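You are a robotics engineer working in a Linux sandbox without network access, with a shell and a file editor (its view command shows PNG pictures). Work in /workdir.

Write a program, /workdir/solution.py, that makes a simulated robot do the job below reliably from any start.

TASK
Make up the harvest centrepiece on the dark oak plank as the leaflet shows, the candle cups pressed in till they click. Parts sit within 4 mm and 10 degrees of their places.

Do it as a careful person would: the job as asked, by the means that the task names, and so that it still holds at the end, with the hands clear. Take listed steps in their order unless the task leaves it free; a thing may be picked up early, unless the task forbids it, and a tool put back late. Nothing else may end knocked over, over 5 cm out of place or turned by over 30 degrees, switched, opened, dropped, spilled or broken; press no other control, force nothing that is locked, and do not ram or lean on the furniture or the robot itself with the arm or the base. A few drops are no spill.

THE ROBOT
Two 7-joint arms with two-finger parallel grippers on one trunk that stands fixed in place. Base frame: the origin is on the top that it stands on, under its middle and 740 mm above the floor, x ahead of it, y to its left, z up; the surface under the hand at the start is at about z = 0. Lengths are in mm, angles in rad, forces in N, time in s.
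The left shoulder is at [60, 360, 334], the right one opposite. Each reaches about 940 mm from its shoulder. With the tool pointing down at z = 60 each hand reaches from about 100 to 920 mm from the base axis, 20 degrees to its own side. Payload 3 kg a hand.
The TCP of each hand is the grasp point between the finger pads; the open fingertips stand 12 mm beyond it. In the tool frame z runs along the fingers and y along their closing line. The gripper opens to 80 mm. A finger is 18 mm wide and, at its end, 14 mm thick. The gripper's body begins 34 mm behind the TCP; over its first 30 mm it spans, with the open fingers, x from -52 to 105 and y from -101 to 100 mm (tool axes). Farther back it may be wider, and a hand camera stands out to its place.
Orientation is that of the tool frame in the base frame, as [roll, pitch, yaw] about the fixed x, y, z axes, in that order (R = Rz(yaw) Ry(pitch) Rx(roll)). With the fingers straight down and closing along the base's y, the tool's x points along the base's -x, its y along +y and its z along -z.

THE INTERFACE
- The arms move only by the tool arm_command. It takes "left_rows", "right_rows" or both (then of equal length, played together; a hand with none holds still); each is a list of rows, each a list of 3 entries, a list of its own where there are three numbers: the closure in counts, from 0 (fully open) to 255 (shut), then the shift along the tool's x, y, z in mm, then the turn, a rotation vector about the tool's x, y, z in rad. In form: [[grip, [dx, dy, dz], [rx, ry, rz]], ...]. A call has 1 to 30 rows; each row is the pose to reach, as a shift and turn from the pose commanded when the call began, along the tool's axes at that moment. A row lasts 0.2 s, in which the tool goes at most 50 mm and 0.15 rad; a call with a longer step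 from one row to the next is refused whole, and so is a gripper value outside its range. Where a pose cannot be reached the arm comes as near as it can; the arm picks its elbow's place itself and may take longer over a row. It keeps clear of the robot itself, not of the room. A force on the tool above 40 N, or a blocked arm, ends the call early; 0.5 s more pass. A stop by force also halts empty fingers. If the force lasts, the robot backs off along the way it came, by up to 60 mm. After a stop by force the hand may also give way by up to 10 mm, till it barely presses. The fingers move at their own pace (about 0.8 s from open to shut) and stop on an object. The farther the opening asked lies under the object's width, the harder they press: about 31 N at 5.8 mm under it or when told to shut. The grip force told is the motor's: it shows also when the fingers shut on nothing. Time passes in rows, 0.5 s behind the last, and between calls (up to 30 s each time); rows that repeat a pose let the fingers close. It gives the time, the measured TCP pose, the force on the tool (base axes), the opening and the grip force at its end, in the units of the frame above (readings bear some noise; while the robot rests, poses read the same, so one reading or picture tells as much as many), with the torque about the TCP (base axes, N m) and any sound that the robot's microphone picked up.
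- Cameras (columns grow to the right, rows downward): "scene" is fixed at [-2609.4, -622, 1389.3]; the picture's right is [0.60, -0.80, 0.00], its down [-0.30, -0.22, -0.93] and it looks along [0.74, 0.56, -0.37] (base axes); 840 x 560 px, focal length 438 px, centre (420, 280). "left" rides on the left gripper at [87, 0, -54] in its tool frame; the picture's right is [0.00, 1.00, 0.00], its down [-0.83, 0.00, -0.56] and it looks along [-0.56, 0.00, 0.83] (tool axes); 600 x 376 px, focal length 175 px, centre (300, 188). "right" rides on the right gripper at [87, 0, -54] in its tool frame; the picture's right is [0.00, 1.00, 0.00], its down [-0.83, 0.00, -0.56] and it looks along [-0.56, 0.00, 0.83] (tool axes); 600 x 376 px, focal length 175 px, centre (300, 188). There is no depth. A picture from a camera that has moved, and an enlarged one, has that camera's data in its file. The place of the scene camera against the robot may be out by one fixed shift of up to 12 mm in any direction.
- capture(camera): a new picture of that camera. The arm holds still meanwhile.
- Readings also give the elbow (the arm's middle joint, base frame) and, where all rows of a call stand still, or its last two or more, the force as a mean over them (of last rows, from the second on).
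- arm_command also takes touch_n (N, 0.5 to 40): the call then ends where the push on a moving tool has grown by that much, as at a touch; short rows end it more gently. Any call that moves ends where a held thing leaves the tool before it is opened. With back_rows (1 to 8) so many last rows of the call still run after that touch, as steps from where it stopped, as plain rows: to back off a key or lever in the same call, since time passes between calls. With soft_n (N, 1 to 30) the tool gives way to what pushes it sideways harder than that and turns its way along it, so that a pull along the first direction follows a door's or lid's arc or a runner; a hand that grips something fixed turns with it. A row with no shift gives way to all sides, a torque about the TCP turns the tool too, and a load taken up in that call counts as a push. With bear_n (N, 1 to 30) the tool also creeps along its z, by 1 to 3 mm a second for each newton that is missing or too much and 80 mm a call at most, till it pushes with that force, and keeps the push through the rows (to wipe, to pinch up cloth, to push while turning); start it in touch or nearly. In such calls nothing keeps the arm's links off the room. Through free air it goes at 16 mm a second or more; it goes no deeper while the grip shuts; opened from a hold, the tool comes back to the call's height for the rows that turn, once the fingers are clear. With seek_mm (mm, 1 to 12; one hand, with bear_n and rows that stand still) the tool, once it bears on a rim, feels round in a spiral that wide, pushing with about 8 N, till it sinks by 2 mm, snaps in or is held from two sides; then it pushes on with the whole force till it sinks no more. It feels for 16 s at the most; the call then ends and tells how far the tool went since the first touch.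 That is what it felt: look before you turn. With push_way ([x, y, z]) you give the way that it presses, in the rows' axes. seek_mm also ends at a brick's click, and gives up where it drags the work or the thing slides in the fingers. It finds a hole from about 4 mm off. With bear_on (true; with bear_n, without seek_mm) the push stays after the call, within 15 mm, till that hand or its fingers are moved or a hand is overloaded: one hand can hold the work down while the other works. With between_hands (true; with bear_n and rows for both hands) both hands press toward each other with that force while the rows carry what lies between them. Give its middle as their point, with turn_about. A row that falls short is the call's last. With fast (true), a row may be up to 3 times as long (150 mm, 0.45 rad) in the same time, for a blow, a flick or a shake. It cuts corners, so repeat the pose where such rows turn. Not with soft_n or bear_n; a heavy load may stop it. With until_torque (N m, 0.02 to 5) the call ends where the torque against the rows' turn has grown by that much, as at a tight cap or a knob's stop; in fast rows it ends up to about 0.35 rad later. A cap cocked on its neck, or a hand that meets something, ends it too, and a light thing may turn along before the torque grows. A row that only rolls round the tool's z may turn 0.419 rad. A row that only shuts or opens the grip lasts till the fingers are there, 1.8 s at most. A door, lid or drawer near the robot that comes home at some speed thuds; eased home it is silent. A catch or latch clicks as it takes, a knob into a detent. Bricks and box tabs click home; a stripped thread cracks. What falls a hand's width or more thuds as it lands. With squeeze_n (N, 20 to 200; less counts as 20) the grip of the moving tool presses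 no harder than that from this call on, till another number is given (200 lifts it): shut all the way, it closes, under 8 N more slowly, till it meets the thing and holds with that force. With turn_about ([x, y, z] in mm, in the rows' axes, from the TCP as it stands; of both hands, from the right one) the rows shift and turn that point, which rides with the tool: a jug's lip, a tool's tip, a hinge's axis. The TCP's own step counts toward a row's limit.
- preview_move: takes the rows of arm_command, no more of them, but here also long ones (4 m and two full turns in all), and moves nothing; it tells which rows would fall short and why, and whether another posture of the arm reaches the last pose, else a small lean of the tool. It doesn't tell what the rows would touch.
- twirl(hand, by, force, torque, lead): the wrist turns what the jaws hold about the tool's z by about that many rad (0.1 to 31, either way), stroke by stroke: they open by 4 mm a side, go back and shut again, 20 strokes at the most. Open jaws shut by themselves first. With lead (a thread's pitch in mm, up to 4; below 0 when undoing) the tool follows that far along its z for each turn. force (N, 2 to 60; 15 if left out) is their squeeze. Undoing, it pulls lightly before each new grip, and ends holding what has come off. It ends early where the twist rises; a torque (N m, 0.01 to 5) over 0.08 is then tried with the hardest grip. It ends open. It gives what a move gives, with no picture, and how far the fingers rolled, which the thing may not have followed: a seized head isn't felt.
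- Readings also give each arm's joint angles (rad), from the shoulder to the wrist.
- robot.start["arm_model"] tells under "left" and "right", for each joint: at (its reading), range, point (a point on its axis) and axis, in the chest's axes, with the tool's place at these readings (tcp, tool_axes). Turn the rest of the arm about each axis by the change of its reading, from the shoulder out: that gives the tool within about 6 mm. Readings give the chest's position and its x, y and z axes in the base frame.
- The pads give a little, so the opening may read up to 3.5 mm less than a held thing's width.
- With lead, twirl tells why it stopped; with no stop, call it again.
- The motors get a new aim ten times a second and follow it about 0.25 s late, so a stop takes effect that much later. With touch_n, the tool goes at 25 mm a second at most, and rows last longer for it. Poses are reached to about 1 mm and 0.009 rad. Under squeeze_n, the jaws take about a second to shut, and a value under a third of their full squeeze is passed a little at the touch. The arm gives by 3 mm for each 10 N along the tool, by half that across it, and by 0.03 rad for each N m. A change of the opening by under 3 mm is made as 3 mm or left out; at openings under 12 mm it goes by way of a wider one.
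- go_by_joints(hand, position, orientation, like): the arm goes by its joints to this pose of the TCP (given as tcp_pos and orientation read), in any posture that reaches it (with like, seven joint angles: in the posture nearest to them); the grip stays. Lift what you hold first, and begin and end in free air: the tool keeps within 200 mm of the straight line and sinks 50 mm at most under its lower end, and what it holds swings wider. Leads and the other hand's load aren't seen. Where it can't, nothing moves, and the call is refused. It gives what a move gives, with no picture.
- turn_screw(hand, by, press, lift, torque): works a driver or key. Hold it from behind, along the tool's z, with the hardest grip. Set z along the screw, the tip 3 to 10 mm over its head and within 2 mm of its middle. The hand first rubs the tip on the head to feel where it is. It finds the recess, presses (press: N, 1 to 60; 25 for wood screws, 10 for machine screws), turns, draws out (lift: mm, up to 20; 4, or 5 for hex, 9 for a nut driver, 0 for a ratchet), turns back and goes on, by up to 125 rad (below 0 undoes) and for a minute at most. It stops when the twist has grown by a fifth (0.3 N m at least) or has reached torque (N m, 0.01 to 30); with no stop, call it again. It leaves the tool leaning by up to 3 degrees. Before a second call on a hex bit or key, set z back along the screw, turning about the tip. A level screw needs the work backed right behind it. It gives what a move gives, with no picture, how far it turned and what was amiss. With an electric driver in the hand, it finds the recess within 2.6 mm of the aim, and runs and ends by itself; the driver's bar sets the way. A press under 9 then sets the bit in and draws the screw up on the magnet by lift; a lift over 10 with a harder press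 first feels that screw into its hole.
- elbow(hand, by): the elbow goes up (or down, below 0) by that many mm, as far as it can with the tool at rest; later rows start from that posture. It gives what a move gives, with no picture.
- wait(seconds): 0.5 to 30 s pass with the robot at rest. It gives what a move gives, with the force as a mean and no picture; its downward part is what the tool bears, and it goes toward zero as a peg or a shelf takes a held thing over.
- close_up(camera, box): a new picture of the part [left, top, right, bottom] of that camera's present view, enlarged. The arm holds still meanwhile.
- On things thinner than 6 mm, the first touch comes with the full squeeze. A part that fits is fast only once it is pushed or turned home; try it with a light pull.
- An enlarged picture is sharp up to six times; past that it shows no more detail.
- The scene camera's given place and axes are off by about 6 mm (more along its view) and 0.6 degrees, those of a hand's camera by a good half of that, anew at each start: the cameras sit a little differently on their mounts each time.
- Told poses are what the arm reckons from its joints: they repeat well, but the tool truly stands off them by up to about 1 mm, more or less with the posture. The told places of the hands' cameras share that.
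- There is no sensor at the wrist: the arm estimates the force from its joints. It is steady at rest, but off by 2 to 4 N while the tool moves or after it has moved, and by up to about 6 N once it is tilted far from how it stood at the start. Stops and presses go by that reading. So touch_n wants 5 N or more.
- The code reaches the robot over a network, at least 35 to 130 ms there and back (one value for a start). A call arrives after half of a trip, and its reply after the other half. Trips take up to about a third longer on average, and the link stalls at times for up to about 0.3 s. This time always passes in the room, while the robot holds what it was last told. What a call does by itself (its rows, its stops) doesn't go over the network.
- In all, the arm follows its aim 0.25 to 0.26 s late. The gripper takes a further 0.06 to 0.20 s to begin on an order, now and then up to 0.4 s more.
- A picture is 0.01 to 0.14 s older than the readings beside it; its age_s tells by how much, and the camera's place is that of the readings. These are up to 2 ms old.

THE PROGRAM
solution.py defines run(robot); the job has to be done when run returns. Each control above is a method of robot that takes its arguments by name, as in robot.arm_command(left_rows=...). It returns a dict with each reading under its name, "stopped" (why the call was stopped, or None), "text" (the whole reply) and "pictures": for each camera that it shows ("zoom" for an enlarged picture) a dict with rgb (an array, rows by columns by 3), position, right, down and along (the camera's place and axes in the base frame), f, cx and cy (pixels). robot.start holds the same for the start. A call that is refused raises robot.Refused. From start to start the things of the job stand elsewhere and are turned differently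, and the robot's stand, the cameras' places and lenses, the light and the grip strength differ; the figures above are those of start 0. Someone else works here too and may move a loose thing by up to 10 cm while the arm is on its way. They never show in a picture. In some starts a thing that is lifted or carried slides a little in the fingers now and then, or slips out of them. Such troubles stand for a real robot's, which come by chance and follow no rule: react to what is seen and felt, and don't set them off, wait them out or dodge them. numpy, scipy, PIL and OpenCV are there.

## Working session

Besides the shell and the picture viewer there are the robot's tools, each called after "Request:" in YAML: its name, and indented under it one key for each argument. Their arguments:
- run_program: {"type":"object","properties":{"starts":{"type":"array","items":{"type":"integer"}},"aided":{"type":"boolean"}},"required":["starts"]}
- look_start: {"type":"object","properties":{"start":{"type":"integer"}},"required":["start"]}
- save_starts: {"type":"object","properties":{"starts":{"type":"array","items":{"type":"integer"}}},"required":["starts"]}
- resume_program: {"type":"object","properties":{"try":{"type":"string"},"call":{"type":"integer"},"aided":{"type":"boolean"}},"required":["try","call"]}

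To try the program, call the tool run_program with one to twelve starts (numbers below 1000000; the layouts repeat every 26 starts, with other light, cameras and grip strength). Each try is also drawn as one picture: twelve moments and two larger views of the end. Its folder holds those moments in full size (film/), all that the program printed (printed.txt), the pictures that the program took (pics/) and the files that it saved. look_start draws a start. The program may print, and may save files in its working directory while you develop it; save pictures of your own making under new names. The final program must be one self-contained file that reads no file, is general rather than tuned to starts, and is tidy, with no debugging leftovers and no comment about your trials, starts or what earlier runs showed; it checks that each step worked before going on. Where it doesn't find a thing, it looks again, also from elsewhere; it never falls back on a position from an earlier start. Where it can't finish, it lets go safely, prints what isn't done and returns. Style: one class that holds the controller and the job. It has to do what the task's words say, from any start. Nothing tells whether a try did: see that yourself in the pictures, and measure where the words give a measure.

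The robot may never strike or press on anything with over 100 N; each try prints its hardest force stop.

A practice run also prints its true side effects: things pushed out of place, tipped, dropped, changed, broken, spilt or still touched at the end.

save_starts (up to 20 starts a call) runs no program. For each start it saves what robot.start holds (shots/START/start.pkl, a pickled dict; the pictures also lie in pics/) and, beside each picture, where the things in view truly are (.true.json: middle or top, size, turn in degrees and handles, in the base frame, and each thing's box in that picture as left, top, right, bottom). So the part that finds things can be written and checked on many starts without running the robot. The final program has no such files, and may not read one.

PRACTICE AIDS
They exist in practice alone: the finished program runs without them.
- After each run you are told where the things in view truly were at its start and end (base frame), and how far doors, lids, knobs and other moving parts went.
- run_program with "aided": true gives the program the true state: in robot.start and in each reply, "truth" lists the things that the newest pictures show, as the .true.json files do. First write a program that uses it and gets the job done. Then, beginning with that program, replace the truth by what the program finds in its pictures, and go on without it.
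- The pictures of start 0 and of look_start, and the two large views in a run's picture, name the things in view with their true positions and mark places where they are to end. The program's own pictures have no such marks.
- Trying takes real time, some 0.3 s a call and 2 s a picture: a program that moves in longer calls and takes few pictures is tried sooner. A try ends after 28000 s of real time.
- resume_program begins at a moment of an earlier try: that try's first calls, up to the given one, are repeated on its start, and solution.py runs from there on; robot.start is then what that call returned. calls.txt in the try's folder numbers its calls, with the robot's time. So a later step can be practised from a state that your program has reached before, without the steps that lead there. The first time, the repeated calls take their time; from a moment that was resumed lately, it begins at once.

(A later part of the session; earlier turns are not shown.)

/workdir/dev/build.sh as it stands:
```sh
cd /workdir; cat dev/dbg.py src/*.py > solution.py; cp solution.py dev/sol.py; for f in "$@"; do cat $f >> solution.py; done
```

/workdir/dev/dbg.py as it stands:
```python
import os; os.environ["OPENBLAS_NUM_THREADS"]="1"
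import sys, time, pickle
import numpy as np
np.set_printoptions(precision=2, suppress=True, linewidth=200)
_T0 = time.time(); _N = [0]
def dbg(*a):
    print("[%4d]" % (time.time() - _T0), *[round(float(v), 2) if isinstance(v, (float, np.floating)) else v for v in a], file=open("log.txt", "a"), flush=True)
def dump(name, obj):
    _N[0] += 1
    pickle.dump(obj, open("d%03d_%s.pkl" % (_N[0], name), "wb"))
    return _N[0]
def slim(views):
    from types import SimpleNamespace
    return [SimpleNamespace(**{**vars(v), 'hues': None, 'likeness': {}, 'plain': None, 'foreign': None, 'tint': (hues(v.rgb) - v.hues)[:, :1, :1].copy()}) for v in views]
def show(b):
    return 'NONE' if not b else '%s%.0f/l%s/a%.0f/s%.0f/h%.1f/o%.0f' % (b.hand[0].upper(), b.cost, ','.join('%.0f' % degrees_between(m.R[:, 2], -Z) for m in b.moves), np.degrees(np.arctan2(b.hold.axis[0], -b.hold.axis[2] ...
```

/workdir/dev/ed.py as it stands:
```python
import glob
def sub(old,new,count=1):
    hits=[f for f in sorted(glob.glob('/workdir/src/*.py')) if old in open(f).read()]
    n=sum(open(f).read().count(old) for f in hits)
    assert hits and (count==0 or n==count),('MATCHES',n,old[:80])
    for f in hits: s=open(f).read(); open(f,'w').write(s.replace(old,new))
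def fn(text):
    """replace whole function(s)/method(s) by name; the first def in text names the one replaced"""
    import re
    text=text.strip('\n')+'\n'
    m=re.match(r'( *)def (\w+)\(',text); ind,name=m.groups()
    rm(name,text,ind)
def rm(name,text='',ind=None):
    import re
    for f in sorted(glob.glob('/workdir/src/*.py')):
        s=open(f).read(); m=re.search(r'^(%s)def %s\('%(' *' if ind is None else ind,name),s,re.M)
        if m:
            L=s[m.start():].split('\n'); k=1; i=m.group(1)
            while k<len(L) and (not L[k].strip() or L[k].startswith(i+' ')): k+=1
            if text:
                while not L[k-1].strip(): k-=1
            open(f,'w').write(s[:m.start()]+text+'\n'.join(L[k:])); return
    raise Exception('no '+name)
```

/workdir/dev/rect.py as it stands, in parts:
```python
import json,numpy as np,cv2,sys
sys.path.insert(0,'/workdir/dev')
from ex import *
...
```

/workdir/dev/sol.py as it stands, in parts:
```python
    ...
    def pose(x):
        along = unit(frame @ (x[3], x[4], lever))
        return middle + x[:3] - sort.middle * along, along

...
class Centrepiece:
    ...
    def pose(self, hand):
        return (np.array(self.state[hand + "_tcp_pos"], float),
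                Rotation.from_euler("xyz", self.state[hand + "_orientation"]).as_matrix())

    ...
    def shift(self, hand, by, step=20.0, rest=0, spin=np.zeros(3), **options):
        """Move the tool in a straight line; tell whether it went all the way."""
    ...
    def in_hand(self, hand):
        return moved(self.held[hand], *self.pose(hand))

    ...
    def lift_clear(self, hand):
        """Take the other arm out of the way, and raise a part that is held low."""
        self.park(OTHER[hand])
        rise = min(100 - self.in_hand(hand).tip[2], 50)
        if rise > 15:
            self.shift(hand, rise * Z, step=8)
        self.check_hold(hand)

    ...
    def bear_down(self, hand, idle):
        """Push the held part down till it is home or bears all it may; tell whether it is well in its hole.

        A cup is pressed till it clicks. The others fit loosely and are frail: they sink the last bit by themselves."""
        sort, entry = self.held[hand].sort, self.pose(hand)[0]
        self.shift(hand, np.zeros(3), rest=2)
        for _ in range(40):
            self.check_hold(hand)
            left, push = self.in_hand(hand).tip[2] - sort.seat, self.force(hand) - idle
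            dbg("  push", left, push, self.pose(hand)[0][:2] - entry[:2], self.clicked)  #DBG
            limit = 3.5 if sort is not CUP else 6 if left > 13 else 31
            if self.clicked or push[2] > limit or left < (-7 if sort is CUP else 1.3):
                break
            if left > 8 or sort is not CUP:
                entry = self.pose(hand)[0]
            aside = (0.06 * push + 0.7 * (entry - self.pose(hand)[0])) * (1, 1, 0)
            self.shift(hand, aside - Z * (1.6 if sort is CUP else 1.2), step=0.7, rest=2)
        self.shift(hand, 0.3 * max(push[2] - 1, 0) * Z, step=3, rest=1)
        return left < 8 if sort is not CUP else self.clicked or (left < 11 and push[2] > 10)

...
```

```bash
cd /workdir && cat src/20_things.py
```

```text
# ---------------------------------------------------------------- the kit

BOARDS = {"plank": (340, 120, 45), "gourd block": (224, 144, 34), "candle block": (216, 130, 34)}
HOLES = np.array([(x, 28, 45) for x in (-130, -65, 0, 65, 130)] + [(x, -30, 45) for x in (-125, -41.67, 41.67, 125)])
HOLE_RADII = (6.1, 6.8, 6.1, 6.8, 6.1, 3.2, 3.2, 3.2, 3.2)
PLANK_LEEWAY = 37  # how far the plank may be slid to make room at a hole
PLANK_SPREAD = 95  # how far from its middle the plank's weight bears, on average
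CANDLE_SOCKETS = np.array([(x, 35, 8) for x in (-75, 0, 75)])
LEAFLET_LEAN = 0.47
LEAFLET_CORNERS = [(x, y, z) for x, z in ((0, 0), (134, 265), (193, 0)) for y in (-210, 210)]


def sort_of_part(name, pieces, middle, grips, mouth, seat):
    """A turned shape, measured up its axis from the tip that goes into the plank.

    pieces: (colour, [(height, radius), ...]), each convex, in their order from the tip
    middle: the height of the bulk
    grips: (width, heights, skews in degrees) of the ways to hold it, the proper way first
    mouth, seat: the tip's level above the bench where it enters and where it is home
    """
    spin = np.linspace(0, 2 * np.pi, 20, endpoint=False)
    hulls = [np.array([(r * np.cos(a), r * np.sin(a), s) for s, r in profile for a in spin]) for _, profile in pieces]
    ends = np.cumsum([0] + [len(hull) for hull in hulls])
    return SimpleNamespace(name=name, family=name.split()[-1], pieces=pieces, middle=middle, grips=grips,
                           mouth=mouth, seat=seat, length=pieces[-1][1][-1][0], points=np.vstack(hulls),
                           spans=[slice(a, b) for a, b in zip(ends, ends[1:])])


def gourd(colour, radius, top, length, fullness):
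    middle, half = (22 + top) / 2, (top - 22) / 2
    body = [(middle + half * k, radius * (0.3 + 0.7 * (1 - abs(k) ** fullness) ** (1 / fullness)))
            for k in np.sin(np.linspace(-np.pi / 2, np.pi / 2, 9))]
    pieces = [("pick", [(0, 1.2), (4.5, 2.75), (22, 2.75)]), (colour, body), ("stalk", [(top, 3.2), (length, 2.0)])]
    grips = [(2 * radius, [middle], [0]), (2 * radius, [middle], [20, -20, 38, -38])]
    return sort_of_part(colour + " gourd", pieces, middle, grips, 45, 23)


def candle(name, colour, length):
    pieces = [(colour, [(0, 8.5), (3, 10.5), (length - 13, 10.5), (length - 1, 4)])]
    grips = [(21, [length - 28, length - 42], [0]), (21, np.linspace(20, length - 56, 4), [0])]
    return sort_of_part(name, pieces, length / 2, grips, 71, 51)


CUP = sort_of_part("candle cup", [("brass", [(0, 4.7), (2, 5.8), (16, 5.8)]),
                                  ("brass", [(16, 19), (18, 21), (19.5, 21)]),
                                  ("brass", [(19.5, 14), (42, 14.4)])],
                   28, [(28, [33, 35, 37], [0]), (28, [39], [0]), (11.6, [3, 6], [0])], 45, 29)
POSY = sort_of_part("heather posy", [("tube", [(0, 3), (5, 6.2), (48, 6.2)]), ("tube", [(48, 7.5), (55, 7.5)]),
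                                     ("heather", [(55, 5), (85, 13), (110, 15), (122, 12)])],
                    28, [(15, [40, 48], [0]), (12.4, [14, 22, 30], [0])], 45, 20.5)
TALL, SHORT = candle("tall candle", "cream", 150), candle("short candle", "red", 110)
GOURDS = [gourd("white", 23, 49.5, 60, 2.2), gourd("orange", 23.3, 47, 57, 2.2),
          gourd("green", 22, 62, 69, 2.2), gourd("striped", 23, 54, 62, 2.2)]

# The leaflet's steps: which sort of part goes to which of the plank's holes.
STEPS = [[(CUP, 0), (CUP, 2), (CUP, 4)], [(POSY, 1), (POSY, 3)], [(TALL, 2), (SHORT, 0), (SHORT, 4)],
         list(zip(GOURDS, (5, 6, 7, 8)))]


def middle_of(part):
    return part.tip + part.sort.middle * part.axis


def socket_level(part):
    """The level below which a loose part is hidden, as a candle is in its block."""
    return BOARDS["candle block"][2] if part.sort.family == "candle" and part.axis[2] > 0.95 else -np.inf


def moved(part, p, R):
    """A part given in a frame, in the base frame."""
    return SimpleNamespace(sort=part.sort, tip=p + R @ part.tip, axis=R @ part.axis)


def seen_from(part, p, R):
    return moved(part, -R.T @ p, R.T)


def part_points(sort, tip, axis):
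    return sort.points @ frame_along(axis).T + tip


def part_solids(part):
    solids = []
    for _, profile in part.sort.pieces:
        low, high, radius = profile[0][0], profile[-1][0], max(r for _, r in profile)
        half = (radius, (high - low) / 2)
        solids.append(solid(part.tip + part.axis * (low + high) / 2, half, frame_along(part.axis),
                            0.85 * min(half) * (len(profile) > 4)))
    return solids


def part_balls(part):
    heights, radii = np.array([ring for _, profile in part.sort.pieces for ring in profile]).T
    along = np.arange(4, part.sort.length, 14)
    return np.column_stack([part.tip + np.outer(along, part.axis), np.interp(along, heights, radii) + 1])


def on_board(place, points):
    return np.asarray(points, float) @ rot(2, place[2]).T + (place[0], place[1], 0)


def board_solid(name, place):
    half = np.array(BOARDS[name]) / 2
    return solid((place[0], place[1], half[2]), half, rot(2, place[2]))


def leaflet_solids(place):
    axes = rot(2, place[2]) @ rot(1, LEAFLET_LEAN)
    return [solid(on_board(place, (0, 0, 0)) + axes @ (10, 0, 148), (12, 213, 150), axes),
            solid(on_board(place, (160, 0, 130)), (40, 213, 130), rot(2, place[2]))]


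def corners(box):
    half = box.half[[0, -2, -1]] + box.rounding
    return box.centre + (np.array(list(itertools.product((-1, 1), repeat=3))) * half) @ box.axes.T
```

```bash
cd /workdir && cat > /tmp/e2.py <<'E'
import sys; sys.path.insert(0,'/workdir/dev')
from ed import *
sub('''        rise = min(100 - self.in_hand(hand).tip[2], 50)
        if rise > 15:
            self.shift(hand, rise * Z, step=8)
''','''        if self.in_hand(hand).tip[2] < self.held[hand].sort.mouth + 35:
            self.shift(hand, 45 * Z, step=12)
''')
sub('''        sort, entry = self.held[hand].sort, self.pose(hand)[0]
        self.shift(hand, np.zeros(3), rest=2)
        for _ in range(40):''','''        sort, entry = self.held[hand].sort, self.pose(hand)[0]
        self.shift(hand, np.zeros(3), rest=2)
        for _ in range(30):''')
E
python3 /tmp/e2.py && sh dev/build.sh && python3 -c "import solution"
```

```text
(no output)
```

Request:
run_program:
  starts: [44,55,41,52,65,66,68,69,71,72,73,74]

```text
start 44: the program ran to its end; ended at 1822 s after 970 calls; force stops 0; side effects: none; picture: runs/032_start44/film.png
truly, at the start (base frame, mm): oak plank middle [321.0, 130.0, 23.0], turned -86.0 degrees; short candle middle [381.0, 476.0, 63.0], turned -87.0 degrees; tall candle middle [377.0, 551.0, 83.0], turned -87.0 degrees; short candle middle [384.0, 402.0, 63.0], turned -87.0 degrees; white gourd middle [367.0, -402.0, 30.0], turned -122.0 degrees; orange gourd middle [229.0, -144.0, 18.0], turned -119.0 degrees; green gourd middle [209.0, -95.0, 22.0], turned -74.0 degrees; striped gourd middle [436.0, -42.0, 31.0], turned -106.0 degrees; heather posy middle [418.0, -111.0, 14.0], turned -112.0 degrees; heather posy middle [85.0, -137.0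, 14.0], turned -141.0 degrees; candle cup middle [460.0, 388.0, 21.0], turned -176.0 degrees; candle cup middle [218.0, 358.0, 21.0], turned 106.0 degrees; candle cup middle [444.0, 119.0, 21.0], turned 29.0 degrees; centrepiece leaflet middle [642.0, 94.0, 133.0], turned -94.0 degrees; candle block middle [346.0, 475.0, 17.0], turned -87.0 degrees; gourd block middle [325.0, -235.0, 17.0], turned -90.0 degrees
truly, at the end (base frame, mm): oak plank middle [321.0, 130.0, 23.0], turned -86.0 degrees; short candle middle [358.0, 2.0, 107.0], turned 170.0 degrees; tall candle middle [348.0, 132.0, 127.0], turned -169.0 degrees; short candle middle [340.0, 262.0, 107.0], turned -29.0 degrees; white gourd middle [283.0, 254.0, 53.0], turned 117.0 degrees; orange gourd middle [288.0, 170.0, 51.0], turned 101.0 degrees; green gourd middle [294.0, 87.0, 58.0], turned 24.0 degrees; striped gourd middle [299.0, 4.0, 54.0], turned 104.0 degrees; heather posy middle [345.0, 198.0, 81.0], turned -41.0 degrees; heather posy middle [354.0, 63.0, 81.0], turned -99.0 degrees; candle cup middle [340.0, 262.0, 51.0], turned 162.0 degrees; candle cup middle [358.0, 2.0, 51.0], turned -95.0 degrees; candle cup middle [349.0, 132.0, 51.0], turned -14.0 degrees
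Looking again: the candle cup is not where it was.

start 55: the program ran to its end; ended at 1960 s after 1075 calls; force stops 0; side effects: none; picture: runs/032_start55/film.png
truly, at the start (base frame, mm): oak plank middle [324.0, -87.0, 23.0], turned -89.0 degrees; short candle middle [400.0, 271.0, 63.0], turned -84.0 degrees; tall candle middle [392.0, 346.0, 83.0], turned -84.0 degrees; short candle middle [408.0, 197.0, 63.0], turned -84.0 degrees; white gourd middle [373.0, -335.0, 24.0], turned -154.0 degrees; orange gourd middle [428.0, -143.0, 28.0], turned 174.0 degrees; green gourd middle [361.0, -481.0, 23.0], turned 149.0 degrees; striped gourd middle [89.0, -482.0, 26.0], turned 82.0 degrees; heather posy middle [178.0, -128.0, 14.0], turned -171.0 degrees; heather posy middle [205.0, -625.0, 14.0], turned 97.0 degrees; candle cup middle [447.0, 100.0, 21.0], turned -78.0 degrees; candle cup middle [211.0, 63.0, 21.0], turned -86.0 degrees; centrepiece leaflet middle [621.0, -126.0, 133.0], turned -82.0 degrees; gourd block middle [248.0, -478.0, 17.0], turned -115.0 degrees; candle block middle [365.0, 268.0, 17.0], turned -84.0 degrees
truly, at the end (base frame, mm): oak plank middle [324.0, -87.0, 23.0], turned -89.0 degrees; short candle middle [354.0, -217.0, 106.0], turned 169.0 degrees; tall candle middle [352.0, -88.0, 127.0], turned 53.0 degrees; short candle middle [351.0, 43.0, 107.0], turned 8.0 degrees; white gourd middle [293.0, 37.0, 53.0], turned -146.0 degrees; orange gourd middle [294.0, -46.0, 51.0], turned 11.0 degrees; green gourd middle [295.0, -130.0, 58.0], turned 49.0 degrees; striped gourd middle [296.0, -212.0, 54.0], turned 74.0 degrees; heather posy middle [352.0, -22.0, 81.0], turned -109.0 degrees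; heather posy middle [354.0, -152.0, 81.0], turned 55.0 degrees; candle cup middle [354.0, -217.0, 50.0], turned -164.0 degrees; candle cup middle [351.0, 43.0, 51.0], turned 134.0 degrees; candle cup middle [352.0, -87.0, 51.0], turned 157.0 degrees
Looking again: the white gourd is not in the fingers.
Looking again: the green gourd is not in the fingers.

start 41: the program ran to its end; ended at 1757 s after 923 calls; force stops 0; side effects: none; picture: runs/032_start41/film.png
truly, at the start (base frame, mm): oak plank middle [314.0, 170.0, 23.0], turned -89.0 degrees; short candle middle [263.0, 567.0, 63.0], turned -108.0 degrees; tall candle middle [286.0, 639.0, 83.0], turned -108.0 degrees; short candle middle [240.0, 496.0, 63.0], turned -108.0 degrees; white gourd middle [269.0, -298.0, 30.0], turned -170.0 degrees; orange gourd middle [210.0, -205.0, 28.0], turned 164.0 degrees; green gourd middle [461.0, 188.0, 23.0], turned 14.0 degrees; striped gourd middle [452.0, -126.0, 31.0], turned -27.0 degrees; heather posy middle [472.0, -23.0, 14.0], turned -167.0 degrees; heather posy middle [533.0, -257.0, 14.0], turned 107.0 degrees; candle cup middle [291.0, 461.0, 21.0], turned -138.0 degrees; candle cup middle [451.0, 555.0, 21.0], turned -165.0 degrees; candle cup middle [192.0, 142.0, 21.0], turned 77.0 degrees; centrepiece leaflet middle [598.0, 275.0, 133.0], turned -94.0 degrees; gourd block middle [325.0, -135.0, 17.0], turned -90.0 degrees; candle block middle [230.0, 578.0, 17.0], turned -108.0 degrees
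truly, at the end (base frame, mm): oak plank middle [314.0, 170.0, 23.0], turned -89.0 degrees; short candle middle [343.0, 40.0, 106.0], turned 134.0 degrees; tall candle middle [342.0, 170.0, 127.0], turned 157.0 degrees; short candle middle [341.0, 300.0, 107.0], turned -137.0 degrees; white gourd middle [282.0, 294.0, 53.0], turned 68.0 degrees; orange gourd middle [283.0, 211.0, 51.0], turned -44.0 degrees; green gourd middle [284.0, 128.0, 58.0], turned 167.0 degrees; striped gourd middle [285.0, 45.0, 54.0], turned 23.0 degrees; heather posy middle [344.0, 235.0, 81.0], turned -59.0 degrees; heather posy middle [343.0, 106.0, 81.0], turned -75.0 degrees; candle cup middle [340.0, 301.0, 51.0], turned -122.0 degrees; candle cup middle [343.0, 41.0, 50.0], turned -159.0 degrees; candle cup middle [342.0, 171.0, 51.0], turned 7.0 degrees; corner post middle [430.0, -704.0, 42.0], turned 0.0 degrees; price slate middle [305.0, -625.0, 39.0], turned -90.0 degrees
Looking again: the heather posy is not in the fingers.
Looking again: the tall candle is not in the fingers.

start 52: the program ran to its end; ended at 1731 s after 973 calls; force stops 0; side effects: none; picture: runs/032_start52/film.png
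truly, at the start (base frame, mm): oak plank middle [310.0, -100.0, 23.0], turned -90.0 degrees; short candle middle [301.0, 265.0, 63.0], turned -104.0 degrees; tall candle middle [319.0, 338.0, 83.0], turned -104.0 degrees; short candle middle [283.0, 193.0, 63.0], turned -104.0 degrees; white gourd middle [207.0, -531.0, 30.0], turned 167.0 degrees; orange gourd middle [456.0, -191.0, 28.0], turned 14.0 degrees; green gourd middle [222.0, -129.0, 27.0], turned -79.0 degrees; striped gourd middle [282.0, -611.0, 31.0], turned -96.0 degrees; heather posy middle [460.0, -427.0, 14.0], turned 9.0 degrees; heather posy middle [474.0, -296.0, 14.0], turned -122.0 degrees; candle cup middle [441.0, 292.0, 21.0], turned 160.0 degrees; candle cup middle [455.0, -78.0, 21.0], turned -109.0 degrees; centrepiece leaflet middle [643.0, -32.0, 133.0], turned -94.0 degrees; gourd block middle [325.0, -435.0, 17.0], turned -90.0 degrees
truly, at the end (base frame, mm): oak plank middle [310.0, -100.0, 23.0], turned -90.0 degrees; short candle middle [338.0, -230.0, 106.0], turned 63.0 degrees; tall candle middle [338.0, -100.0, 126.0], turned 21.0 degrees; short candle middle [338.0, 30.0, 107.0], turned 75.0 degrees; white gourd middle [280.0, 25.0, 53.0], turned -38.0 degrees; orange gourd middle [280.0, -58.0, 51.0], turned 45.0 degrees; green gourd middle [281.0, -142.0, 58.0], turned 124.0 degrees; striped gourd middle [280.0, -225.0, 54.0], turned 174.0 degrees; heather posy middle [334.0, -161.0, 81.0], turned -71.0 degrees; heather posy middle [338.0, -40.0, 81.0], turned -15.0 degrees; candle cup middle [338.0, -230.0, 50.0], turned -141.0 degrees; candle cup middle [338.0, -100.0, 50.0], turned -49.0 degrees; candle cup middle [338.0, 30.0, 51.0], turned -151.0 degrees
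Looking again: the heather posy is not in the fingers.
Looking again: the green gourd is not in the fingers.

start 65: the program ran to its end; ended at 1589 s after 835 calls; force stops 0; side effects: none; picture: runs/032_start65/film.png
truly, at the start (base frame, mm): oak plank middle [306.0, 97.0, 23.0], turned -91.0 degrees; short candle middle [321.0, 418.0, 63.0], turned -83.0 degrees; tall candle middle [312.0, 493.0, 83.0], turned -83.0 degrees; short candle middle [330.0, 344.0, 63.0], turned -83.0 degrees; white gourd middle [183.0, -39.0, 30.0], turned 169.0 degrees; orange gourd middle [433.0, -122.0, 28.0], turned 112.0 degrees; green gourd middle [469.0, 8.0, 29.0], turned 137.0 degrees; striped gourd middle [197.0, 56.0, 31.0], turned 23.0 degrees; heather posy middle [479.0, -247.0, 14.0], turned 48.0 degrees; heather posy middle [283.0, -424.0, 14.0], turned 44.0 degrees; candle cup middle [215.0, 309.0, 17.0], turned -100.0 degrees; candle cup middle [458.0, 490.0, 21.0], turned -31.0 degrees; centrepiece leaflet middle [612.0, 128.0, 133.0], turned -87.0 degrees; candle block middle [286.0, 414.0, 17.0], turned -83.0 degrees; gourd block middle [325.0, -235.0, 17.0], turned -90.0 degrees
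truly, at the end (base frame, mm): oak plank middle [307.0, 97.0, 23.0], turned -91.0 degrees; short candle middle [334.0, -34.0, 106.0], turned -158.0 degrees; tall candle middle [335.0, 97.0, 127.0], turned -81.0 degrees; short candle middle [336.0, 227.0, 107.0], turned -31.0 degrees; white gourd middle [278.0, 223.0, 53.0], turned -33.0 degrees; orange gourd middle [277.0, 139.0, 51.0], turned -101.0 degrees; green gourd middle [276.0, 55.0, 58.0], turned -47.0 degrees; striped gourd middle [275.0, -28.0, 54.0], turned 73.0 degrees; heather posy middle [331.0, 157.0, 81.0], turned -75.0 degrees; heather posy middle [334.0, 31.0, 81.0], turned -79.0 degrees; candle cup middle [333.0, -33.0, 50.0], turned 149.0 degrees; candle cup middle [336.0, 227.0, 51.0], turned -137.0 degrees; candle cup middle [335.0, 97.0, 51.0], turned -127.0 degrees

start 66: the program ran to its end; ended at 1622 s after 896 calls; force stops 0; side effects: cp green broken; picture: runs/032_start66/film.png
truly, at the start (base frame, mm): oak plank middle [345.0, 101.0, 23.0], turned -80.0 degrees; short candle middle [366.0, 477.0, 63.0], turned -94.0 degrees; tall candle middle [371.0, 551.0, 83.0], turned -94.0 degrees; short candle middle [360.0, 402.0, 63.0], turned -94.0 degrees; white gourd middle [236.0, -372.0, 30.0], turned 129.0 degrees; orange gourd middle [458.0, -174.0, 28.0], turned -68.0 degrees; green gourd middle [284.0, -29.0, 28.0], turned -177.0 degrees; striped gourd middle [472.0, -239.0, 26.0], turned 23.0 degrees; heather posy middle [568.0, -276.0, 14.0], turned 41.0 degrees; heather posy middle [143.0, -101.0, 14.0], turned -41.0 degrees; candle cup middle [420.0, 332.0, 21.0], turned -11.0 degrees; centrepiece leaflet middle [586.0, 217.0, 133.0], turned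 -93.0 degrees; candle block middle [331.0, 479.0, 17.0], turned -94.0 degrees; gourd block middle [325.0, -235.0, 17.0], turned -90.0 degrees
truly, at the end (base frame, mm): oak plank middle [345.0, 101.0, 23.0], turned -80.0 degrees; short candle middle [397.0, -22.0, 107.0], turned 157.0 degrees; tall candle middle [373.0, 106.0, 127.0], turned -178.0 degrees; short candle middle [351.0, 234.0, 107.0], turned -23.0 degrees; white gourd middle [293.0, 219.0, 53.0], turned -141.0 degrees; orange gourd middle [309.0, 137.0, 51.0], turned 179.0 degrees; green gourd middle [324.0, 54.0, 57.0], turned -108.0 degrees; striped gourd middle [338.0, -27.0, 54.0], turned -137.0 degrees; heather posy middle [363.0, 167.0, 81.0], turned 74.0 degrees; heather posy middle [384.0, 42.0, 81.0], turned 139.0 degrees; candle cup middle [396.0, -22.0, 51.0], turned -173.0 degrees; candle cup middle [373.0, 106.0, 51.0], turned -139.0 degrees; candle cup middle [350.0, 234.0, 51.0], turned -29.0 degrees

start 68: the program ran to its end; ended at 1737 s after 956 calls; force stops 0; side effects: none; picture: runs/032_start68/film.png
truly, at the start (base frame, mm): oak plank middle [239.0, 98.0, 23.0], turned 78.0 degrees; short candle middle [308.0, 444.0, 63.0], turned -100.0 degrees; tall candle middle [321.0, 518.0, 83.0], turned -100.0 degrees; short candle middle [296.0, 370.0, 63.0], turned -100.0 degrees; white gourd middle [405.0, -339.0, 42.0], turned -87.0 degrees; orange gourd middle [452.0, -147.0, 28.0], turned -75.0 degrees; green gourd middle [106.0, -172.0, 27.0], turned 75.0 degrees; striped gourd middle [457.0, -62.0, 31.0], turned 47.0 degrees; heather posy middle [393.0, 59.0, 14.0], turned 30.0 degrees; candle cup middle [465.0, 375.0, 21.0], turned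 -87.0 degrees; candle cup middle [398.0, 186.0, 21.0], turned 86.0 degrees; candle block middle [274.0, 450.0, 17.0], turned -100.0 degrees; centrepiece leaflet middle [610.0, 161.0, 133.0], turned -89.0 degrees
truly, at the end (base frame, mm): oak plank middle [237.0, 98.0, 23.0], turned 78.0 degrees; short candle middle [237.0, 231.0, 106.0], turned -117.0 degrees; tall candle middle [210.0, 104.0, 127.0], turned -176.0 degrees; short candle middle [183.0, -23.0, 106.0], turned -166.0 degrees; white gourd middle [241.0, -31.0, 53.0], turned -96.0 degrees; orange gourd middle [258.0, 51.0, 51.0], turned 171.0 degrees; green gourd middle [276.0, 133.0, 58.0], turned 47.0 degrees; striped gourd middle [292.0, 215.0, 54.0], turned -161.0 degrees; heather posy middle [194.0, 45.0, 81.0], turned -100.0 degrees; heather posy middle [221.0, 164.0, 81.0], turned 165.0 degrees; candle cup middle [237.0, 231.0, 50.0], turned 89.0 degrees; candle cup middle [210.0, 104.0, 51.0], turned 118.0 degrees; candle cup middle [183.0, -23.0, 50.0], turned 20.0 degrees
Looking again: the orange gourd is not where it was.
Looking again: the green gourd is not in the fingers.

start 69: the program ran to its end; ended at 1518 s after 806 calls; force stops 0; side effects: none; picture: runs/032_start69/film.png
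truly, at the start (base frame, mm): oak plank middle [310.0, 100.0, 23.0], turned -90.0 degrees; short candle middle [460.0, 446.0, 63.0], turned -87.0 degrees; tall candle middle [457.0, 521.0, 83.0], turned -87.0 degrees; short candle middle [464.0, 371.0, 63.0], turned -87.0 degrees; white gourd middle [204.0, -5.0, 30.0], turned 8.0 degrees; orange gourd middle [347.0, -434.0, 23.0], turned 104.0 degrees; green gourd middle [518.0, -119.0, 22.0], turned 115.0 degrees; striped gourd middle [262.0, -307.0, 31.0], turned -160.0 degrees; heather posy middle [179.0, -122.0, 14.0], turned -39.0 degrees; heather posy middle [190.0, -202.0, 14.0], turned -21.0 degrees; candle cup middle [324.0, 554.0, 18.0], turned -124.0 degrees; candle cup middle [427.0, 235.0, 21.0], turned -131.0 degrees; candle cup middle [183.0, 74.0, 21.0], turned -18.0 degrees; centrepiece leaflet middle [632.0, 164.0, 133.0], turned -92.0 degrees; candle block middle [425.0, 444.0, 17.0], turned -87.0 degrees; gourd block middle [355.0, -255.0, 17.0], turned -86.0 degrees
truly, at the end (base frame, mm): oak plank middle [310.0, 100.0, 23.0], turned -90.0 degrees; short candle middle [338.0, -30.0, 107.0], turned -18.0 degrees; tall candle middle [339.0, 100.0, 126.0], turned -93.0 degrees; short candle middle [338.0, 230.0, 106.0], turned -84.0 degrees; white gourd middle [280.0, 225.0, 53.0], turned -133.0 degrees; orange gourd middle [279.0, 141.0, 51.0], turned 25.0 degrees; green gourd middle [280.0, 58.0, 58.0], turned 11.0 degrees; striped gourd middle [280.0, -25.0, 54.0], turned 55.0 degrees; heather posy middle [336.0, 161.0, 81.0], turned -7.0 degrees; heather posy middle [338.0, 35.0, 81.0], turned -145.0 degrees; candle cup middle [338.0, -30.0, 51.0], turned -104.0 degrees; candle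 cup middle [338.0, 230.0, 50.0], turned -180.0 degrees; candle cup middle [338.0, 100.0, 50.0], turned 36.0 degrees

start 71: the program ran to its end; ended at 1488 s after 833 calls; force stops 0; side effects: none; picture: runs/032_start71/film.png
truly, at the start (base frame, mm): oak plank middle [259.0, 180.0, 23.0], turned 91.0 degrees; short candle middle [430.0, 565.0, 63.0], turned -100.0 degrees; tall candle middle [443.0, 638.0, 83.0], turned -100.0 degrees; short candle middle [418.0, 491.0, 63.0], turned -100.0 degrees; white gourd middle [447.0, -146.0, 30.0], turned -53.0 degrees; orange gourd middle [424.0, -217.0, 17.0], turned 172.0 degrees; striped gourd middle [199.0, -111.0, 31.0], turned 161.0 degrees; heather posy middle [421.0, 96.0, 14.0], turned -102.0 degrees; heather posy middle [109.0, -132.0, 14.0], turned -178.0 degrees; candle cup middle [199.0, 642.0, 21.0], turned -58.0 degrees; candle cup middle [449.0, 234.0, 21.0], turned -150.0 degrees; candle cup middle [464.0, 368.0, 21.0], turned 161.0 degrees; centrepiece leaflet middle [604.0, 146.0, 133.0], turned -90.0 degrees; candle block middle [396.0, 570.0, 17.0], turned -100.0 degrees; gourd block middle [325.0, -135.0, 17.0], turned -90.0 degrees
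truly, at the end (base frame, mm): oak plank middle [259.0, 180.0, 23.0], turned 91.0 degrees; short candle middle [229.0, 309.0, 106.0], turned -59.0 degrees; tall candle middle [231.0, 180.0, 127.0], turned 86.0 degrees; short candle middle [232.0, 49.0, 107.0], turned 167.0 degrees; white gourd middle [291.0, 55.0, 53.0], turned 57.0 degrees; orange gourd middle [290.0, 139.0, 51.0], turned 4.0 degrees; green gourd middle [288.0, 222.0, 58.0], turned 175.0 degrees; striped gourd middle [288.0, 305.0, 54.0], turned -171.0 degrees; heather posy middle [228.0, 119.0, 81.0], turned -108.0 degrees; heather posy middle [231.0, 244.0, 81.0], turned -135.0 degrees; candle cup middle [229.0, 310.0, 50.0], turned -107.0 degrees; candle cup middle [233.0, 50.0, 51.0], turned 139.0 degrees; candle cup middle [231.0, 180.0, 51.0], turned 15.0 degrees; corner post middle [430.0, -704.0, 42.0], turned 0.0 degrees; price slate middle [305.0, -625.0, 39.0], turned -90.0 degrees

start 72: the program ran to its end; ended at 2221 s after 1242 calls; force stops 0; side effects: cp green broken; picture: runs/032_start72/film.png
truly, at the start (base frame, mm): oak plank middle [250.0, 205.0, 23.0], turned 7.0 degrees; short candle middle [402.0, 479.0, 63.0], turned -78.0 degrees; tall candle middle [386.0, 552.0, 83.0], turned -78.0 degrees; short candle middle [418.0, 406.0, 63.0], turned -78.0 degrees; white gourd middle [422.0, -335.0, 30.0], turned -31.0 degrees; orange gourd middle [190.0, -211.0, 17.0], turned -8.0 degrees; green gourd middle [425.0, -145.0, 24.0], turned -135.0 degrees; striped gourd middle [199.0, -81.0, 31.0], turned -124.0 degrees; heather posy middle [202.0, -138.0, 14.0], turned 157.0 degrees; heather posy middle [362.0, 41.0, 14.0], turned -48.0 degrees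; candle cup middle [400.0, 643.0, 20.0], turned 165.0 degrees; candle cup middle [225.0, 459.0, 21.0], turned 51.0 degrees; candle cup middle [477.0, 412.0, 21.0], turned -20.0 degrees; candle block middle [368.0, 472.0, 17.0], turned -78.0 degrees; centrepiece leaflet middle [628.0, 269.0, 133.0], turned -93.0 degrees
truly, at the end (base frame, mm): oak plank middle [250.0, 205.0, 23.0], turned 7.0 degrees; short candle middle [375.0, 250.0, 107.0], turned -112.0 degrees; tall candle middle [247.0, 233.0, 127.0], turned -92.0 degrees; short candle middle [118.0, 217.0, 106.0], turned -70.0 degrees; white gourd middle [130.0, 160.0, 53.0], turned -89.0 degrees; orange gourd middle [212.0, 170.0, 51.0], turned -33.0 degrees; green gourd middle [580.0, -222.0, 25.0], turned 37.0 degrees; striped gourd middle [199.0, -79.0, 18.0], turned -129.0 degrees; heather posy middle [311.0, 242.0, 81.0], turned 91.0 degrees; heather posy middle [182.0, 226.0, 81.0], turned -137.0 degrees; candle cup middle [375.0, 250.0, 51.0], turned -66.0 degrees; candle cup middle [117.0, 217.0, 50.0], turned -81.0 degrees; candle cup middle [246.0, 233.0, 51.0], turned -85.0 degrees
Looking again: the orange gourd is not in the fingers.
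Looking again: the green gourd is not in the fingers.
Looking again: the green gourd is not in the fingers.
Looking again: the green gourd is not in the fingers.
Looking again: the green gourd is not where it was.
Looking again: the green gourd is not where it was.
Looking again: the green gourd is not where it was.
Looking again: the green gourd is not in the fingers.
Not done: the green gourd in hole 8, the striped gourd in hole 9.

start 73: the program ran to its end; ended at 1990 s after 1074 calls; force stops 0; side effects: none; picture: runs/032_start73/film.png
truly, at the start (base frame, mm): oak plank middle [258.0, -21.0, 23.0], turned 85.0 degrees; short candle middle [358.0, 306.0, 63.0], turned -106.0 degrees; tall candle middle [379.0, 378.0, 83.0], turned -106.0 degrees; short candle middle [337.0, 234.0, 63.0], turned -106.0 degrees; white gourd middle [459.0, -425.0, 23.0], turned -70.0 degrees; orange gourd middle [439.0, -130.0, 28.0], turned 70.0 degrees; green gourd middle [391.0, -191.0, 28.0], turned 64.0 degrees; striped gourd middle [247.0, -551.0, 31.0], turned 146.0 degrees; heather posy middle [409.0, -534.0, 14.0], turned -172.0 degrees; heather posy middle [392.0, -309.0, 14.0], turned 28.0 degrees; candle cup middle [464.0, 348.0, 21.0], turned -43.0 degrees; candle cup middle [386.0, 23.0, 21.0], turned -22.0 degrees; centrepiece leaflet middle [604.0, 89.0, 133.0], turned -91.0 degrees; gourd block middle [282.0, -394.0, 17.0], turned -71.0 degrees; candle block middle [324.0, 316.0, 17.0], turned -106.0 degrees
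truly, at the end (base frame, mm): oak plank middle [257.0, -20.0, 23.0], turned 85.0 degrees; short candle middle [240.0, 111.0, 107.0], turned -173.0 degrees; tall candle middle [230.0, -18.0, 127.0], turned -93.0 degrees; short candle middle [218.0, -148.0, 107.0], turned -159.0 degrees; white gourd middle [277.0, -147.0, 53.0], turned 73.0 degrees; orange gourd middle [284.0, -65.0, 51.0], turned 161.0 degrees; green gourd middle [290.0, 20.0, 58.0], turned -158.0 degrees; striped gourd middle [298.0, 101.0, 54.0], turned -165.0 degrees; heather posy middle [232.0, 51.0, 81.0], turned -74.0 degrees; heather posy middle [224.0, -84.0, 81.0], turned -93.0 degrees; candle cup middle [240.0, 111.0, 51.0], turned 109.0 degrees; candle cup middle [229.0, -18.0, 51.0], turned -59.0 degrees; candle cup middle [218.0, -148.0, 51.0], turned -175.0 degrees
Looking again: the orange gourd is not in the fingers.
Looking again: the green gourd is not in the fingers.
Looking again: the striped gourd is not where it was.

start 74: the program ran to its end; ended at 2036 s after 1034 calls; force stops 0; side effects: none; picture: runs/032_start74/film.png
truly, at the start (base frame, mm): oak plank middle [246.0, 105.0, 23.0], turned 165.0 degrees; short candle middle [360.0, 330.0, 63.0], turned -90.0 degrees; tall candle middle [360.0, 405.0, 83.0], turned -90.0 degrees; short candle middle [360.0, 255.0, 63.0], turned -90.0 degrees; white gourd middle [309.0, -453.0, 42.0], turned -170.0 degrees; orange gourd middle [437.0, -441.0, 28.0], turned -171.0 degrees; green gourd middle [425.0, -319.0, 27.0], turned 177.0 degrees; striped gourd middle [273.0, -104.0, 31.0], turned -174.0 degrees; heather posy middle [476.0, -357.0, 14.0], turned -49.0 degrees; heather posy middle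 [175.0, -237.0, 14.0], turned 7.0 degrees; candle cup middle [357.0, 493.0, 21.0], turned 176.0 degrees; candle cup middle [198.0, 315.0, 21.0], turned 2.0 degrees; candle cup middle [448.0, 439.0, 21.0], turned 37.0 degrees; centrepiece leaflet middle [586.0, 5.0, 133.0], turned -89.0 degrees; candle block middle [325.0, 330.0, 17.0], turned -90.0 degrees; gourd block middle [325.0, -335.0, 17.0], turned -90.0 degrees
truly, at the end (base frame, mm): oak plank middle [246.0, 105.0, 23.0], turned 165.0 degrees; short candle middle [114.0, 112.0, 107.0], turned 162.0 degrees; tall candle middle [239.0, 77.0, 126.0], turned -129.0 degrees; short candle middle [363.0, 44.0, 107.0], turned -52.0 degrees; white gourd middle [374.0, 100.0, 53.0], turned -140.0 degrees; orange gourd middle [294.0, 123.0, 51.0], turned -59.0 degrees; green gourd middle [213.0, 145.0, 58.0], turned 64.0 degrees; striped gourd middle [133.0, 167.0, 54.0], turned -126.0 degrees; heather posy middle [179.0, 94.0, 81.0], turned -36.0 degrees; heather posy middle [307.0, 64.0, 81.0], turned 120.0 degrees; candle cup middle [113.0, 112.0, 51.0], turned 97.0 degrees; candle cup middle [364.0, 44.0, 51.0], turned -102.0 degrees; candle cup middle [238.0, 78.0, 50.0], turned 8.0 degrees
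Looking again: the fingers didn't get round the candle cup.
```

```bash
cd /workdir; sh dev/lg.sh 032_66 | sed -n '/===== white/,$p'; echo; sh dev/lg.sh 032_72 | sed -n '/===== white/,$p'
```

```text
958 ===== white gourd 5 t 967.8 cpu 89.97
examine white gourd [236.74 -371.92 35.42] [-0.25 0.49 -0.3] tilt 0.36 fit 0.82 24
direct 0 46 [0] L7/l16,16/a-16/s0/h0.6/o18/w46
check 87 0.27 0.78
shut 42.5 11.9 [0.57 -0.27 0.52] [-0.76 -1.94 1.84]
over L5/l16/a-16/s0/h0.6/o12/w46 
measured white gourd [0.12 -0.32 0.01] 0.79 fit 0.44 open 42.5 sep 65 25
 push 1.6/1 0.3/1
NO ROUTE left 35 [1.33 -0.32 -0.58 2.86 2.49 -0.33 -2.5] [-0.15 0.26 -0.43 2.46 0.47 1.49 0.11] other [0.7 -0.66 -0.93 2. -0.56 1.68 -0.63]
verify white gourd [-1.06 -0.27 -0.07] 1.85 fit 0.77 26
1061 ===== orange gourd 6 t 1083.5 cpu 101.35
examine orange gourd [459.03 -174.3 34.11] [0.04 1.94 -0.34] tilt 1.69 fit 0.89 27
direct 0 46.6 [0] R4/l14,16/a-16/s0/h0.6/o18/w47
check 95 0.47 0.84
shift right [0. 0. 0.] stopped in row 3 (right hand): the held thing left the tool; the commanded pose is now the measured one None [-2.97 1.39 0.48]
shut 44.5 6.6 [0.13 0.35 -0.42] [-2.97 1.39 0.48]
over R3/l16/a-16/s0/h0.6/o12/w47 
measured orange gourd [-2.09 -0.8 0.81] 3.9 fit 0.4 open 44.5 sep 68 28
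 push 2.2/1 1.0/1
verify orange gourd [0.3 0.32 -0.56] 0.83 fit 0.91 29
1153 ===== green gourd 7 t 1195.6 cpu 106.75
examine green gourd [284.25 -33.7 22.41] [-0.33 -0.68 0.91] tilt 140.65 fit 0.77 30
direct 0 44 [20, -20, 38, -38] NONE
stopover R13/l55,43/a-104/s20/h2.0/o18/w44
check 103 1.27 0.74
shut 40.0 10.3 [0.03 0.1 0.12] [-0.5 2.64 0.82]
laid [578.44 -143.58 1.7] 60.0 [-2.5 0.3 -0.5]
1213 ===== green gourd 7 t 1274.6 cpu 113.25
examine green gourd [547.4 -106.23 22.01] [-5.29 11.67 -0.69] tilt 91.64 fit 0.58 31
direct 0 44 [0] R8/l34,64/a64/s0/h1.1/o18/w44
check 107 0.67 0.48
shift right [14.5 11.7 -51.72] TOUCH None [-2.2 2.9 3.]
shut 40.0 9.8 [0.2 -0.1 0.22] [-1.29 1.08 -2.19]
over R5/l64/a64/s0/h1.1/o12/w44 
measured green gourd [1.05 0.59 -1.31] 1.16 fit 0.32 open 40.0 sep 62 32
 push 2.1/-0 1.2/1
verify green gourd [0.73 -2.21 -0.8] 2.33 fit 0.59 33
1310 ===== striped gourd 8 t 1384.3 cpu 119.03
examine striped gourd [477.4 -239.42 20.37] [0.1 1.43 -0.7] tilt 141.01 fit 0.8 34
direct 0 46 [0] NONE
stopover R13/l37,47/a104/s0/h0.1/o18/w46
check 115 0.07 0.32
shift right [0. 0. 0.] stopped in row 3 (right hand): the held thing left the tool; the commanded pose is now the measured one None [-1.67 1.86 1.7]
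shut 42.2 13.8 [0.42 0.29 0.13] [-1.81 1.87 1.82]
laid [215.65 -9.21 2.99] 58.15 [-2.4 0.1 2.1]
1364 ===== striped gourd 8 t 1449.7 cpu 123.49
examine striped gourd [190.61 -26.87 21.27] [-2.23 5.19 -1.78] tilt 56.39 fit 0.82 35
direct 0 46 [0] L5/l18,48/a48/s0/h0.6/o18/w46
check 119 0.2 0.88
shut 42.8 14.4 [0.22 0.11 -0.18] [-0.18 -1.38 0.91]
over L3/l48/a48/s0/h0.6/o12/w46 
measured striped gourd [0.58 0.57 -1.15] 1.24 fit 0.43 open 42.8 sep 65 36
 push 2.7/-0 1.4/-0 0.1/1
anchor NONE [122, 123]
verify striped gourd [-0.05 -0.15 -0.23] 1.47 fit 0.67 37
final heather posy 0.17
anchor NONE [126, 127]
verify heather posy [-0.24 -2.27 1.27] 3.71 fit 0.36 38
final heather posy 0.15
anchor NONE [128, 129]
verify heather posy [-0.59 -0.57 2.31] 2.2 fit 0.41 39
final tall candle 0.32
final short candle 0.32
final short candle 0.32
final white gourd 0.41
final orange gourd 0.15
anchor NONE [130, 131]
verify orange gourd [-0.95 -0.55 -0.51] 1.58 fit 0.91 40
final green gourd 0.15
anchor NONE [132, 133]
verify green gourd [0.57 -2.16 -0.47] 3.08 fit 0.55 41
final striped gourd 0.38
END 1621.6 cpu 130.18 [346.43 101.5 4.89]

1316 ===== white gourd 5 t 1161.5 cpu 206.54
examine white gourd [421.1 -335.44 35.58] [0.28 -0. -0.] tilt 0.71 fit 0.87 27
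direct 0 46 [0] R4/l15,16/a-16/s0/h0.6/o18/w46
check 92 0.29 0.81
shut 42.8 11.9 [-0.01 0.35 -0.16] [-0.95 0.58 0.08]
over R4/l16/a-16/s0/h0.6/o12/w46 
measured white gourd [0.04 0.61 -0.32] 1.11 fit 0.31 open 42.8 sep 67 28
 push 2.1/-1 1.1/-1
verify white gourd [0.22 0.64 0.4] 2.29 fit 0.8 29
1398 ===== orange gourd 6 t 1256.6 cpu 211.0
examine orange gourd [187.34 -206.92 20.82] [0.98 -0.31 -0.18] tilt 54.65 fit 0.85 30
direct 0 46.6 [0] L6/l16,40/a40/s0/h1.1/o18/w47
check 100 0.33 0.86
shut 43.5 11.5 [0.1 -0.66 0.22] [-1.39 0.8 0.76]
over L3/l40/a40/s0/h1.1/o12/w47 
SWING left stopped (left hand): the held thing left the tool; the commanded pose is now the measured one thud [0.95 -0.11 0.06 2.74 -0.16 1.2 -0.13] [0.04 0.33 0.24 -0.36
1438 SETBACK the orange gourd is not in the fingers
1438 ===== orange gourd 6 t 1312.8 cpu 214.55
1458 stock 31
extent (np.float64(-480.0), np.float64(780.0), np.float64(780.0))
examine orange gourd [200.65 -131.86 18.01] [-1.01 -0.82 -0.42] tilt 143.91 fit 0.85 32
direct 0 46.6 [0] NONE
stopover L11/l10,45/a136/s0/h0.1/o18/w47
check 114 0.64 0.7
shut 43.3 12.5 [0.01 -0.06 -0.17] [-1.59 0.1 1.17]
laid [292.87 18.22 24.87] 91.81 [-1.4 -0.3 1.8]
1526 ===== orange gourd 6 t 1411.4 cpu 228.98
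examine orange gourd [318.16 42.57 22.4] [0.92 -0.06 -1.38] tilt 94.1 fit 0.82 33
direct 0 46.6 [0] L5/l47,48/a-48/s0/h1.1/o18/w47
check 118 0.79 0.84
shift left [0. 0. 0.] stopped in row 3 (left hand): the held thing left the tool; the commanded pose is now the measured one None [-4.1 -0.9 1.35]
shut 41.8 24.7 [-0.33 -0.56 -0.2] [-4.1 -0.9 1.35]
over L4/l48/a-48/s0/h1.1/o12/w47 
measured orange gourd [-2.73 -1. -2.95] 6.2 fit 0.24 open 43.3 sep 79 34
 push 3.5/3 3.4/7
verify orange gourd [0.24 -0.79 -0.5] 1.8 fit 0.92 35
1613 ===== green gourd 7 t 1516.1 cpu 233.56
examine green gourd [419.08 -139.56 23.1] [0.55 -1.37 0.62] tilt 94.53 fit 0.76 36
direct 0 44 [20, -20, 38, -38] NONE
stopover R11/l19,18/a72/s38/h3.0/o18/w44
check 126 0.37 0.35
shift right [0. 0. 0.] stopped in row 3 (right hand): the held thing left the tool; the commanded pose is now the measured one None [-0.74 0.96 1.64]
shut 40.9 20.1 [-0.08 -0.04 0.2] [-0.74 0.96 1.64]
1642 SETBACK the green gourd is not in the fingers
1642 ===== green gourd 7 t 1557.2 cpu 238.35
1661 stock 37
extent (np.float64(-480.0), np.float64(780.0), np.float64(780.0))
examine green gourd [418.85 -141.36 23.03] [1.03 -0.5 1.08] tilt 89.32 fit 0.71 38
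direct 0 44 [20, -20, 38, -38] NONE
stopover R10/l12,24/a80/s38/h3.0/o18/w44
check 140 1.11 0.5
shift right [0. 0. 0.] stopped in row 3 (right hand): the held thing left the tool; the commanded pose is now the measured one None [-1.91 1.55 1.62]
shut 38.0 22.2 [0.05 -0.24 -0.33] [-1.91 1.55 1.62]
1700 SETBACK the green gourd is not in the fingers
1700 ===== green gourd 7 t 1632.7 cpu 250.34
1718 stock 39
extent (np.float64(-480.0), np.float64(780.0), np.float64(780.0))
examine green gourd [419.13 -144.46 22.5] [1.29 0.05 0.68] tilt 84.06 fit 0.64 40
direct 0 44 [20, -20, 38, -38] NONE
stopover R10/l13,18/a72/s38/h3.0/o18/w44
check 154 1.07 0.38
shut 38.6 14.9 [-0.03 -0.44 -0.2] [-1.8 0.86 1.93]
SWING right stopped (right hand): the held thing left the tool; the commanded pose is now the measured one None [0.73 0.22 0.15 2.55 -1.05 0.15 -2.] [-0.09 -0.02 0.05 -0.
1764 SETBACK the green gourd is not in the fingers
1764 ===== green gourd 7 t 1713.9 cpu 262.49
1784 stock 41
extent (np.float64(-480.0), np.float64(780.0), np.float64(780.0))
examine green gourd [376.65 -39.31 20.4] [0.07 -0.21 -0.3] tilt 136.7 fit 0.72 42
direct 0 44 [0] NONE
stopover L15/l18,61/a120/s0/h1.1/o6/w44
check 168 2.33 0.41
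shut 42.8 7.9 [0.61 0.24 -0.17] [-1.24 0.33 3.31]
shift left [-0. -0. -10.] TOUCH None [-2.5 -0.9 2.6]
laid [291.78 17.05 2.58] 60.26 [-2.5 -0.9 2.6]
1840 ===== green gourd 7 t 1804.4 cpu 272.59
examine green gourd [339.3 62.83 20.42] [21.64 20.09 -2.99] tilt 137.24 fit 0.68 43
1851 SETBACK the green gourd is not where it was
1851 ===== green gourd 7 t 1817.6 cpu 274.31
1871 stock 44
extent (np.float64(-480.0), np.float64(780.0), np.float64(780.0))
examine green gourd [339.03 63.03 20.36] [1.71 0.49 -0.29] tilt 136.77 fit 0.72 45
direct 0 44 [0] NONE
stopover L9/l34,45/a104/s0/h0.1/o18/w44
check 185 1.48 0.47
shut 43.1 6.8 [0.06 -0.22 -0.55] [-2.38 -0.01 0.94]
laid [491.83 -64.83 2.37] 60.14 [-1.6 -0.3 1.9]
1929 ===== green gourd 7 t 1909.1 cpu 284.58
examine green gourd [559.81 -66.61 20.48] [31.56 -1.93 -2.8] tilt 136.66 fit 0.67 46
1942 SETBACK the green gourd is not where it was
1942 ===== green gourd 7 t 1926.8 cpu 286.24
1965 stock 47
extent (np.float64(-480.0), np.float64(780.0), np.float64(780.0))
examine green gourd [559.54 -66.78 20.24] [1.31 0.2 -0.64] tilt 137.38 fit 0.68 48
direct 0 44 [0] NONE
stopover R11/l34,48/a104/s0/h0.6/o18/w44
check 202 1.92 0.26
shut 41.6 13.2 [0.26 0.46 0.31] [-2.36 0.49 0.83]
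shift right [-0. -0. -10.] TOUCH None [-5.1 0. 2.4]
laid [203.38 62.39 3.37] 60.31 [-5.1 0. 2.4]
2022 ===== green gourd 7 t 2033.6 cpu 297.73
examine green gourd [148.22 16.9 18.97] [-29.47 -19.59 -5.2] tilt 138.16 fit 0.7 49
2030 SETBACK the green gourd is not where it was
2030 ===== green gourd 7 t 2044.5 cpu 299.4
2052 stock 50
extent (np.float64(-480.0), np.float64(780.0), np.float64(780.0))
examine green gourd [148.42 16.52 19.81] [0.17 -1.69 -1.06] tilt 137.24 fit 0.71 51
direct 0 44 [0] NONE
stopover R13/l15,61/a152/s0/h1.1/o18/w44
check 219 1.41 0.71
shut 43.3 6.7 [-0.24 0.02 -0.23] [-1.1 0.4 1.62]
laid [435.59 -12.89 22.82] 91.57 [-0.8 -1. 0.9]
2101 ===== green gourd 7 t 2141.8 cpu 308.25
examine green gourd [443.14 27.46 21.31] [7.65 -1.64 -0.36] tilt 83.9 fit 0.68 52
direct 0 44 [0] L4/l29,56/a-56/s0/h0.1/o18/w44
check 223 1.29 0.73
shut 42.9 7.0 [0.12 0.71 0.18] [-2.9 -1.2 2.17]
over L3/l56/a-56/s0/h0.1/o12/w44 
NO MEASURE 1
SWING left stopped (left hand): the held thing left the tool; the commanded pose is now the measured one thud [0.27 0.61 0.59 1.84 1.24 0.48 -2.06] [-0.02 0.01 0.02 -0. -
2154 SETBACK the green gourd is not in the fingers
END 2220.8 cpu 312.42 [249.95 206.82 0.13]
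```

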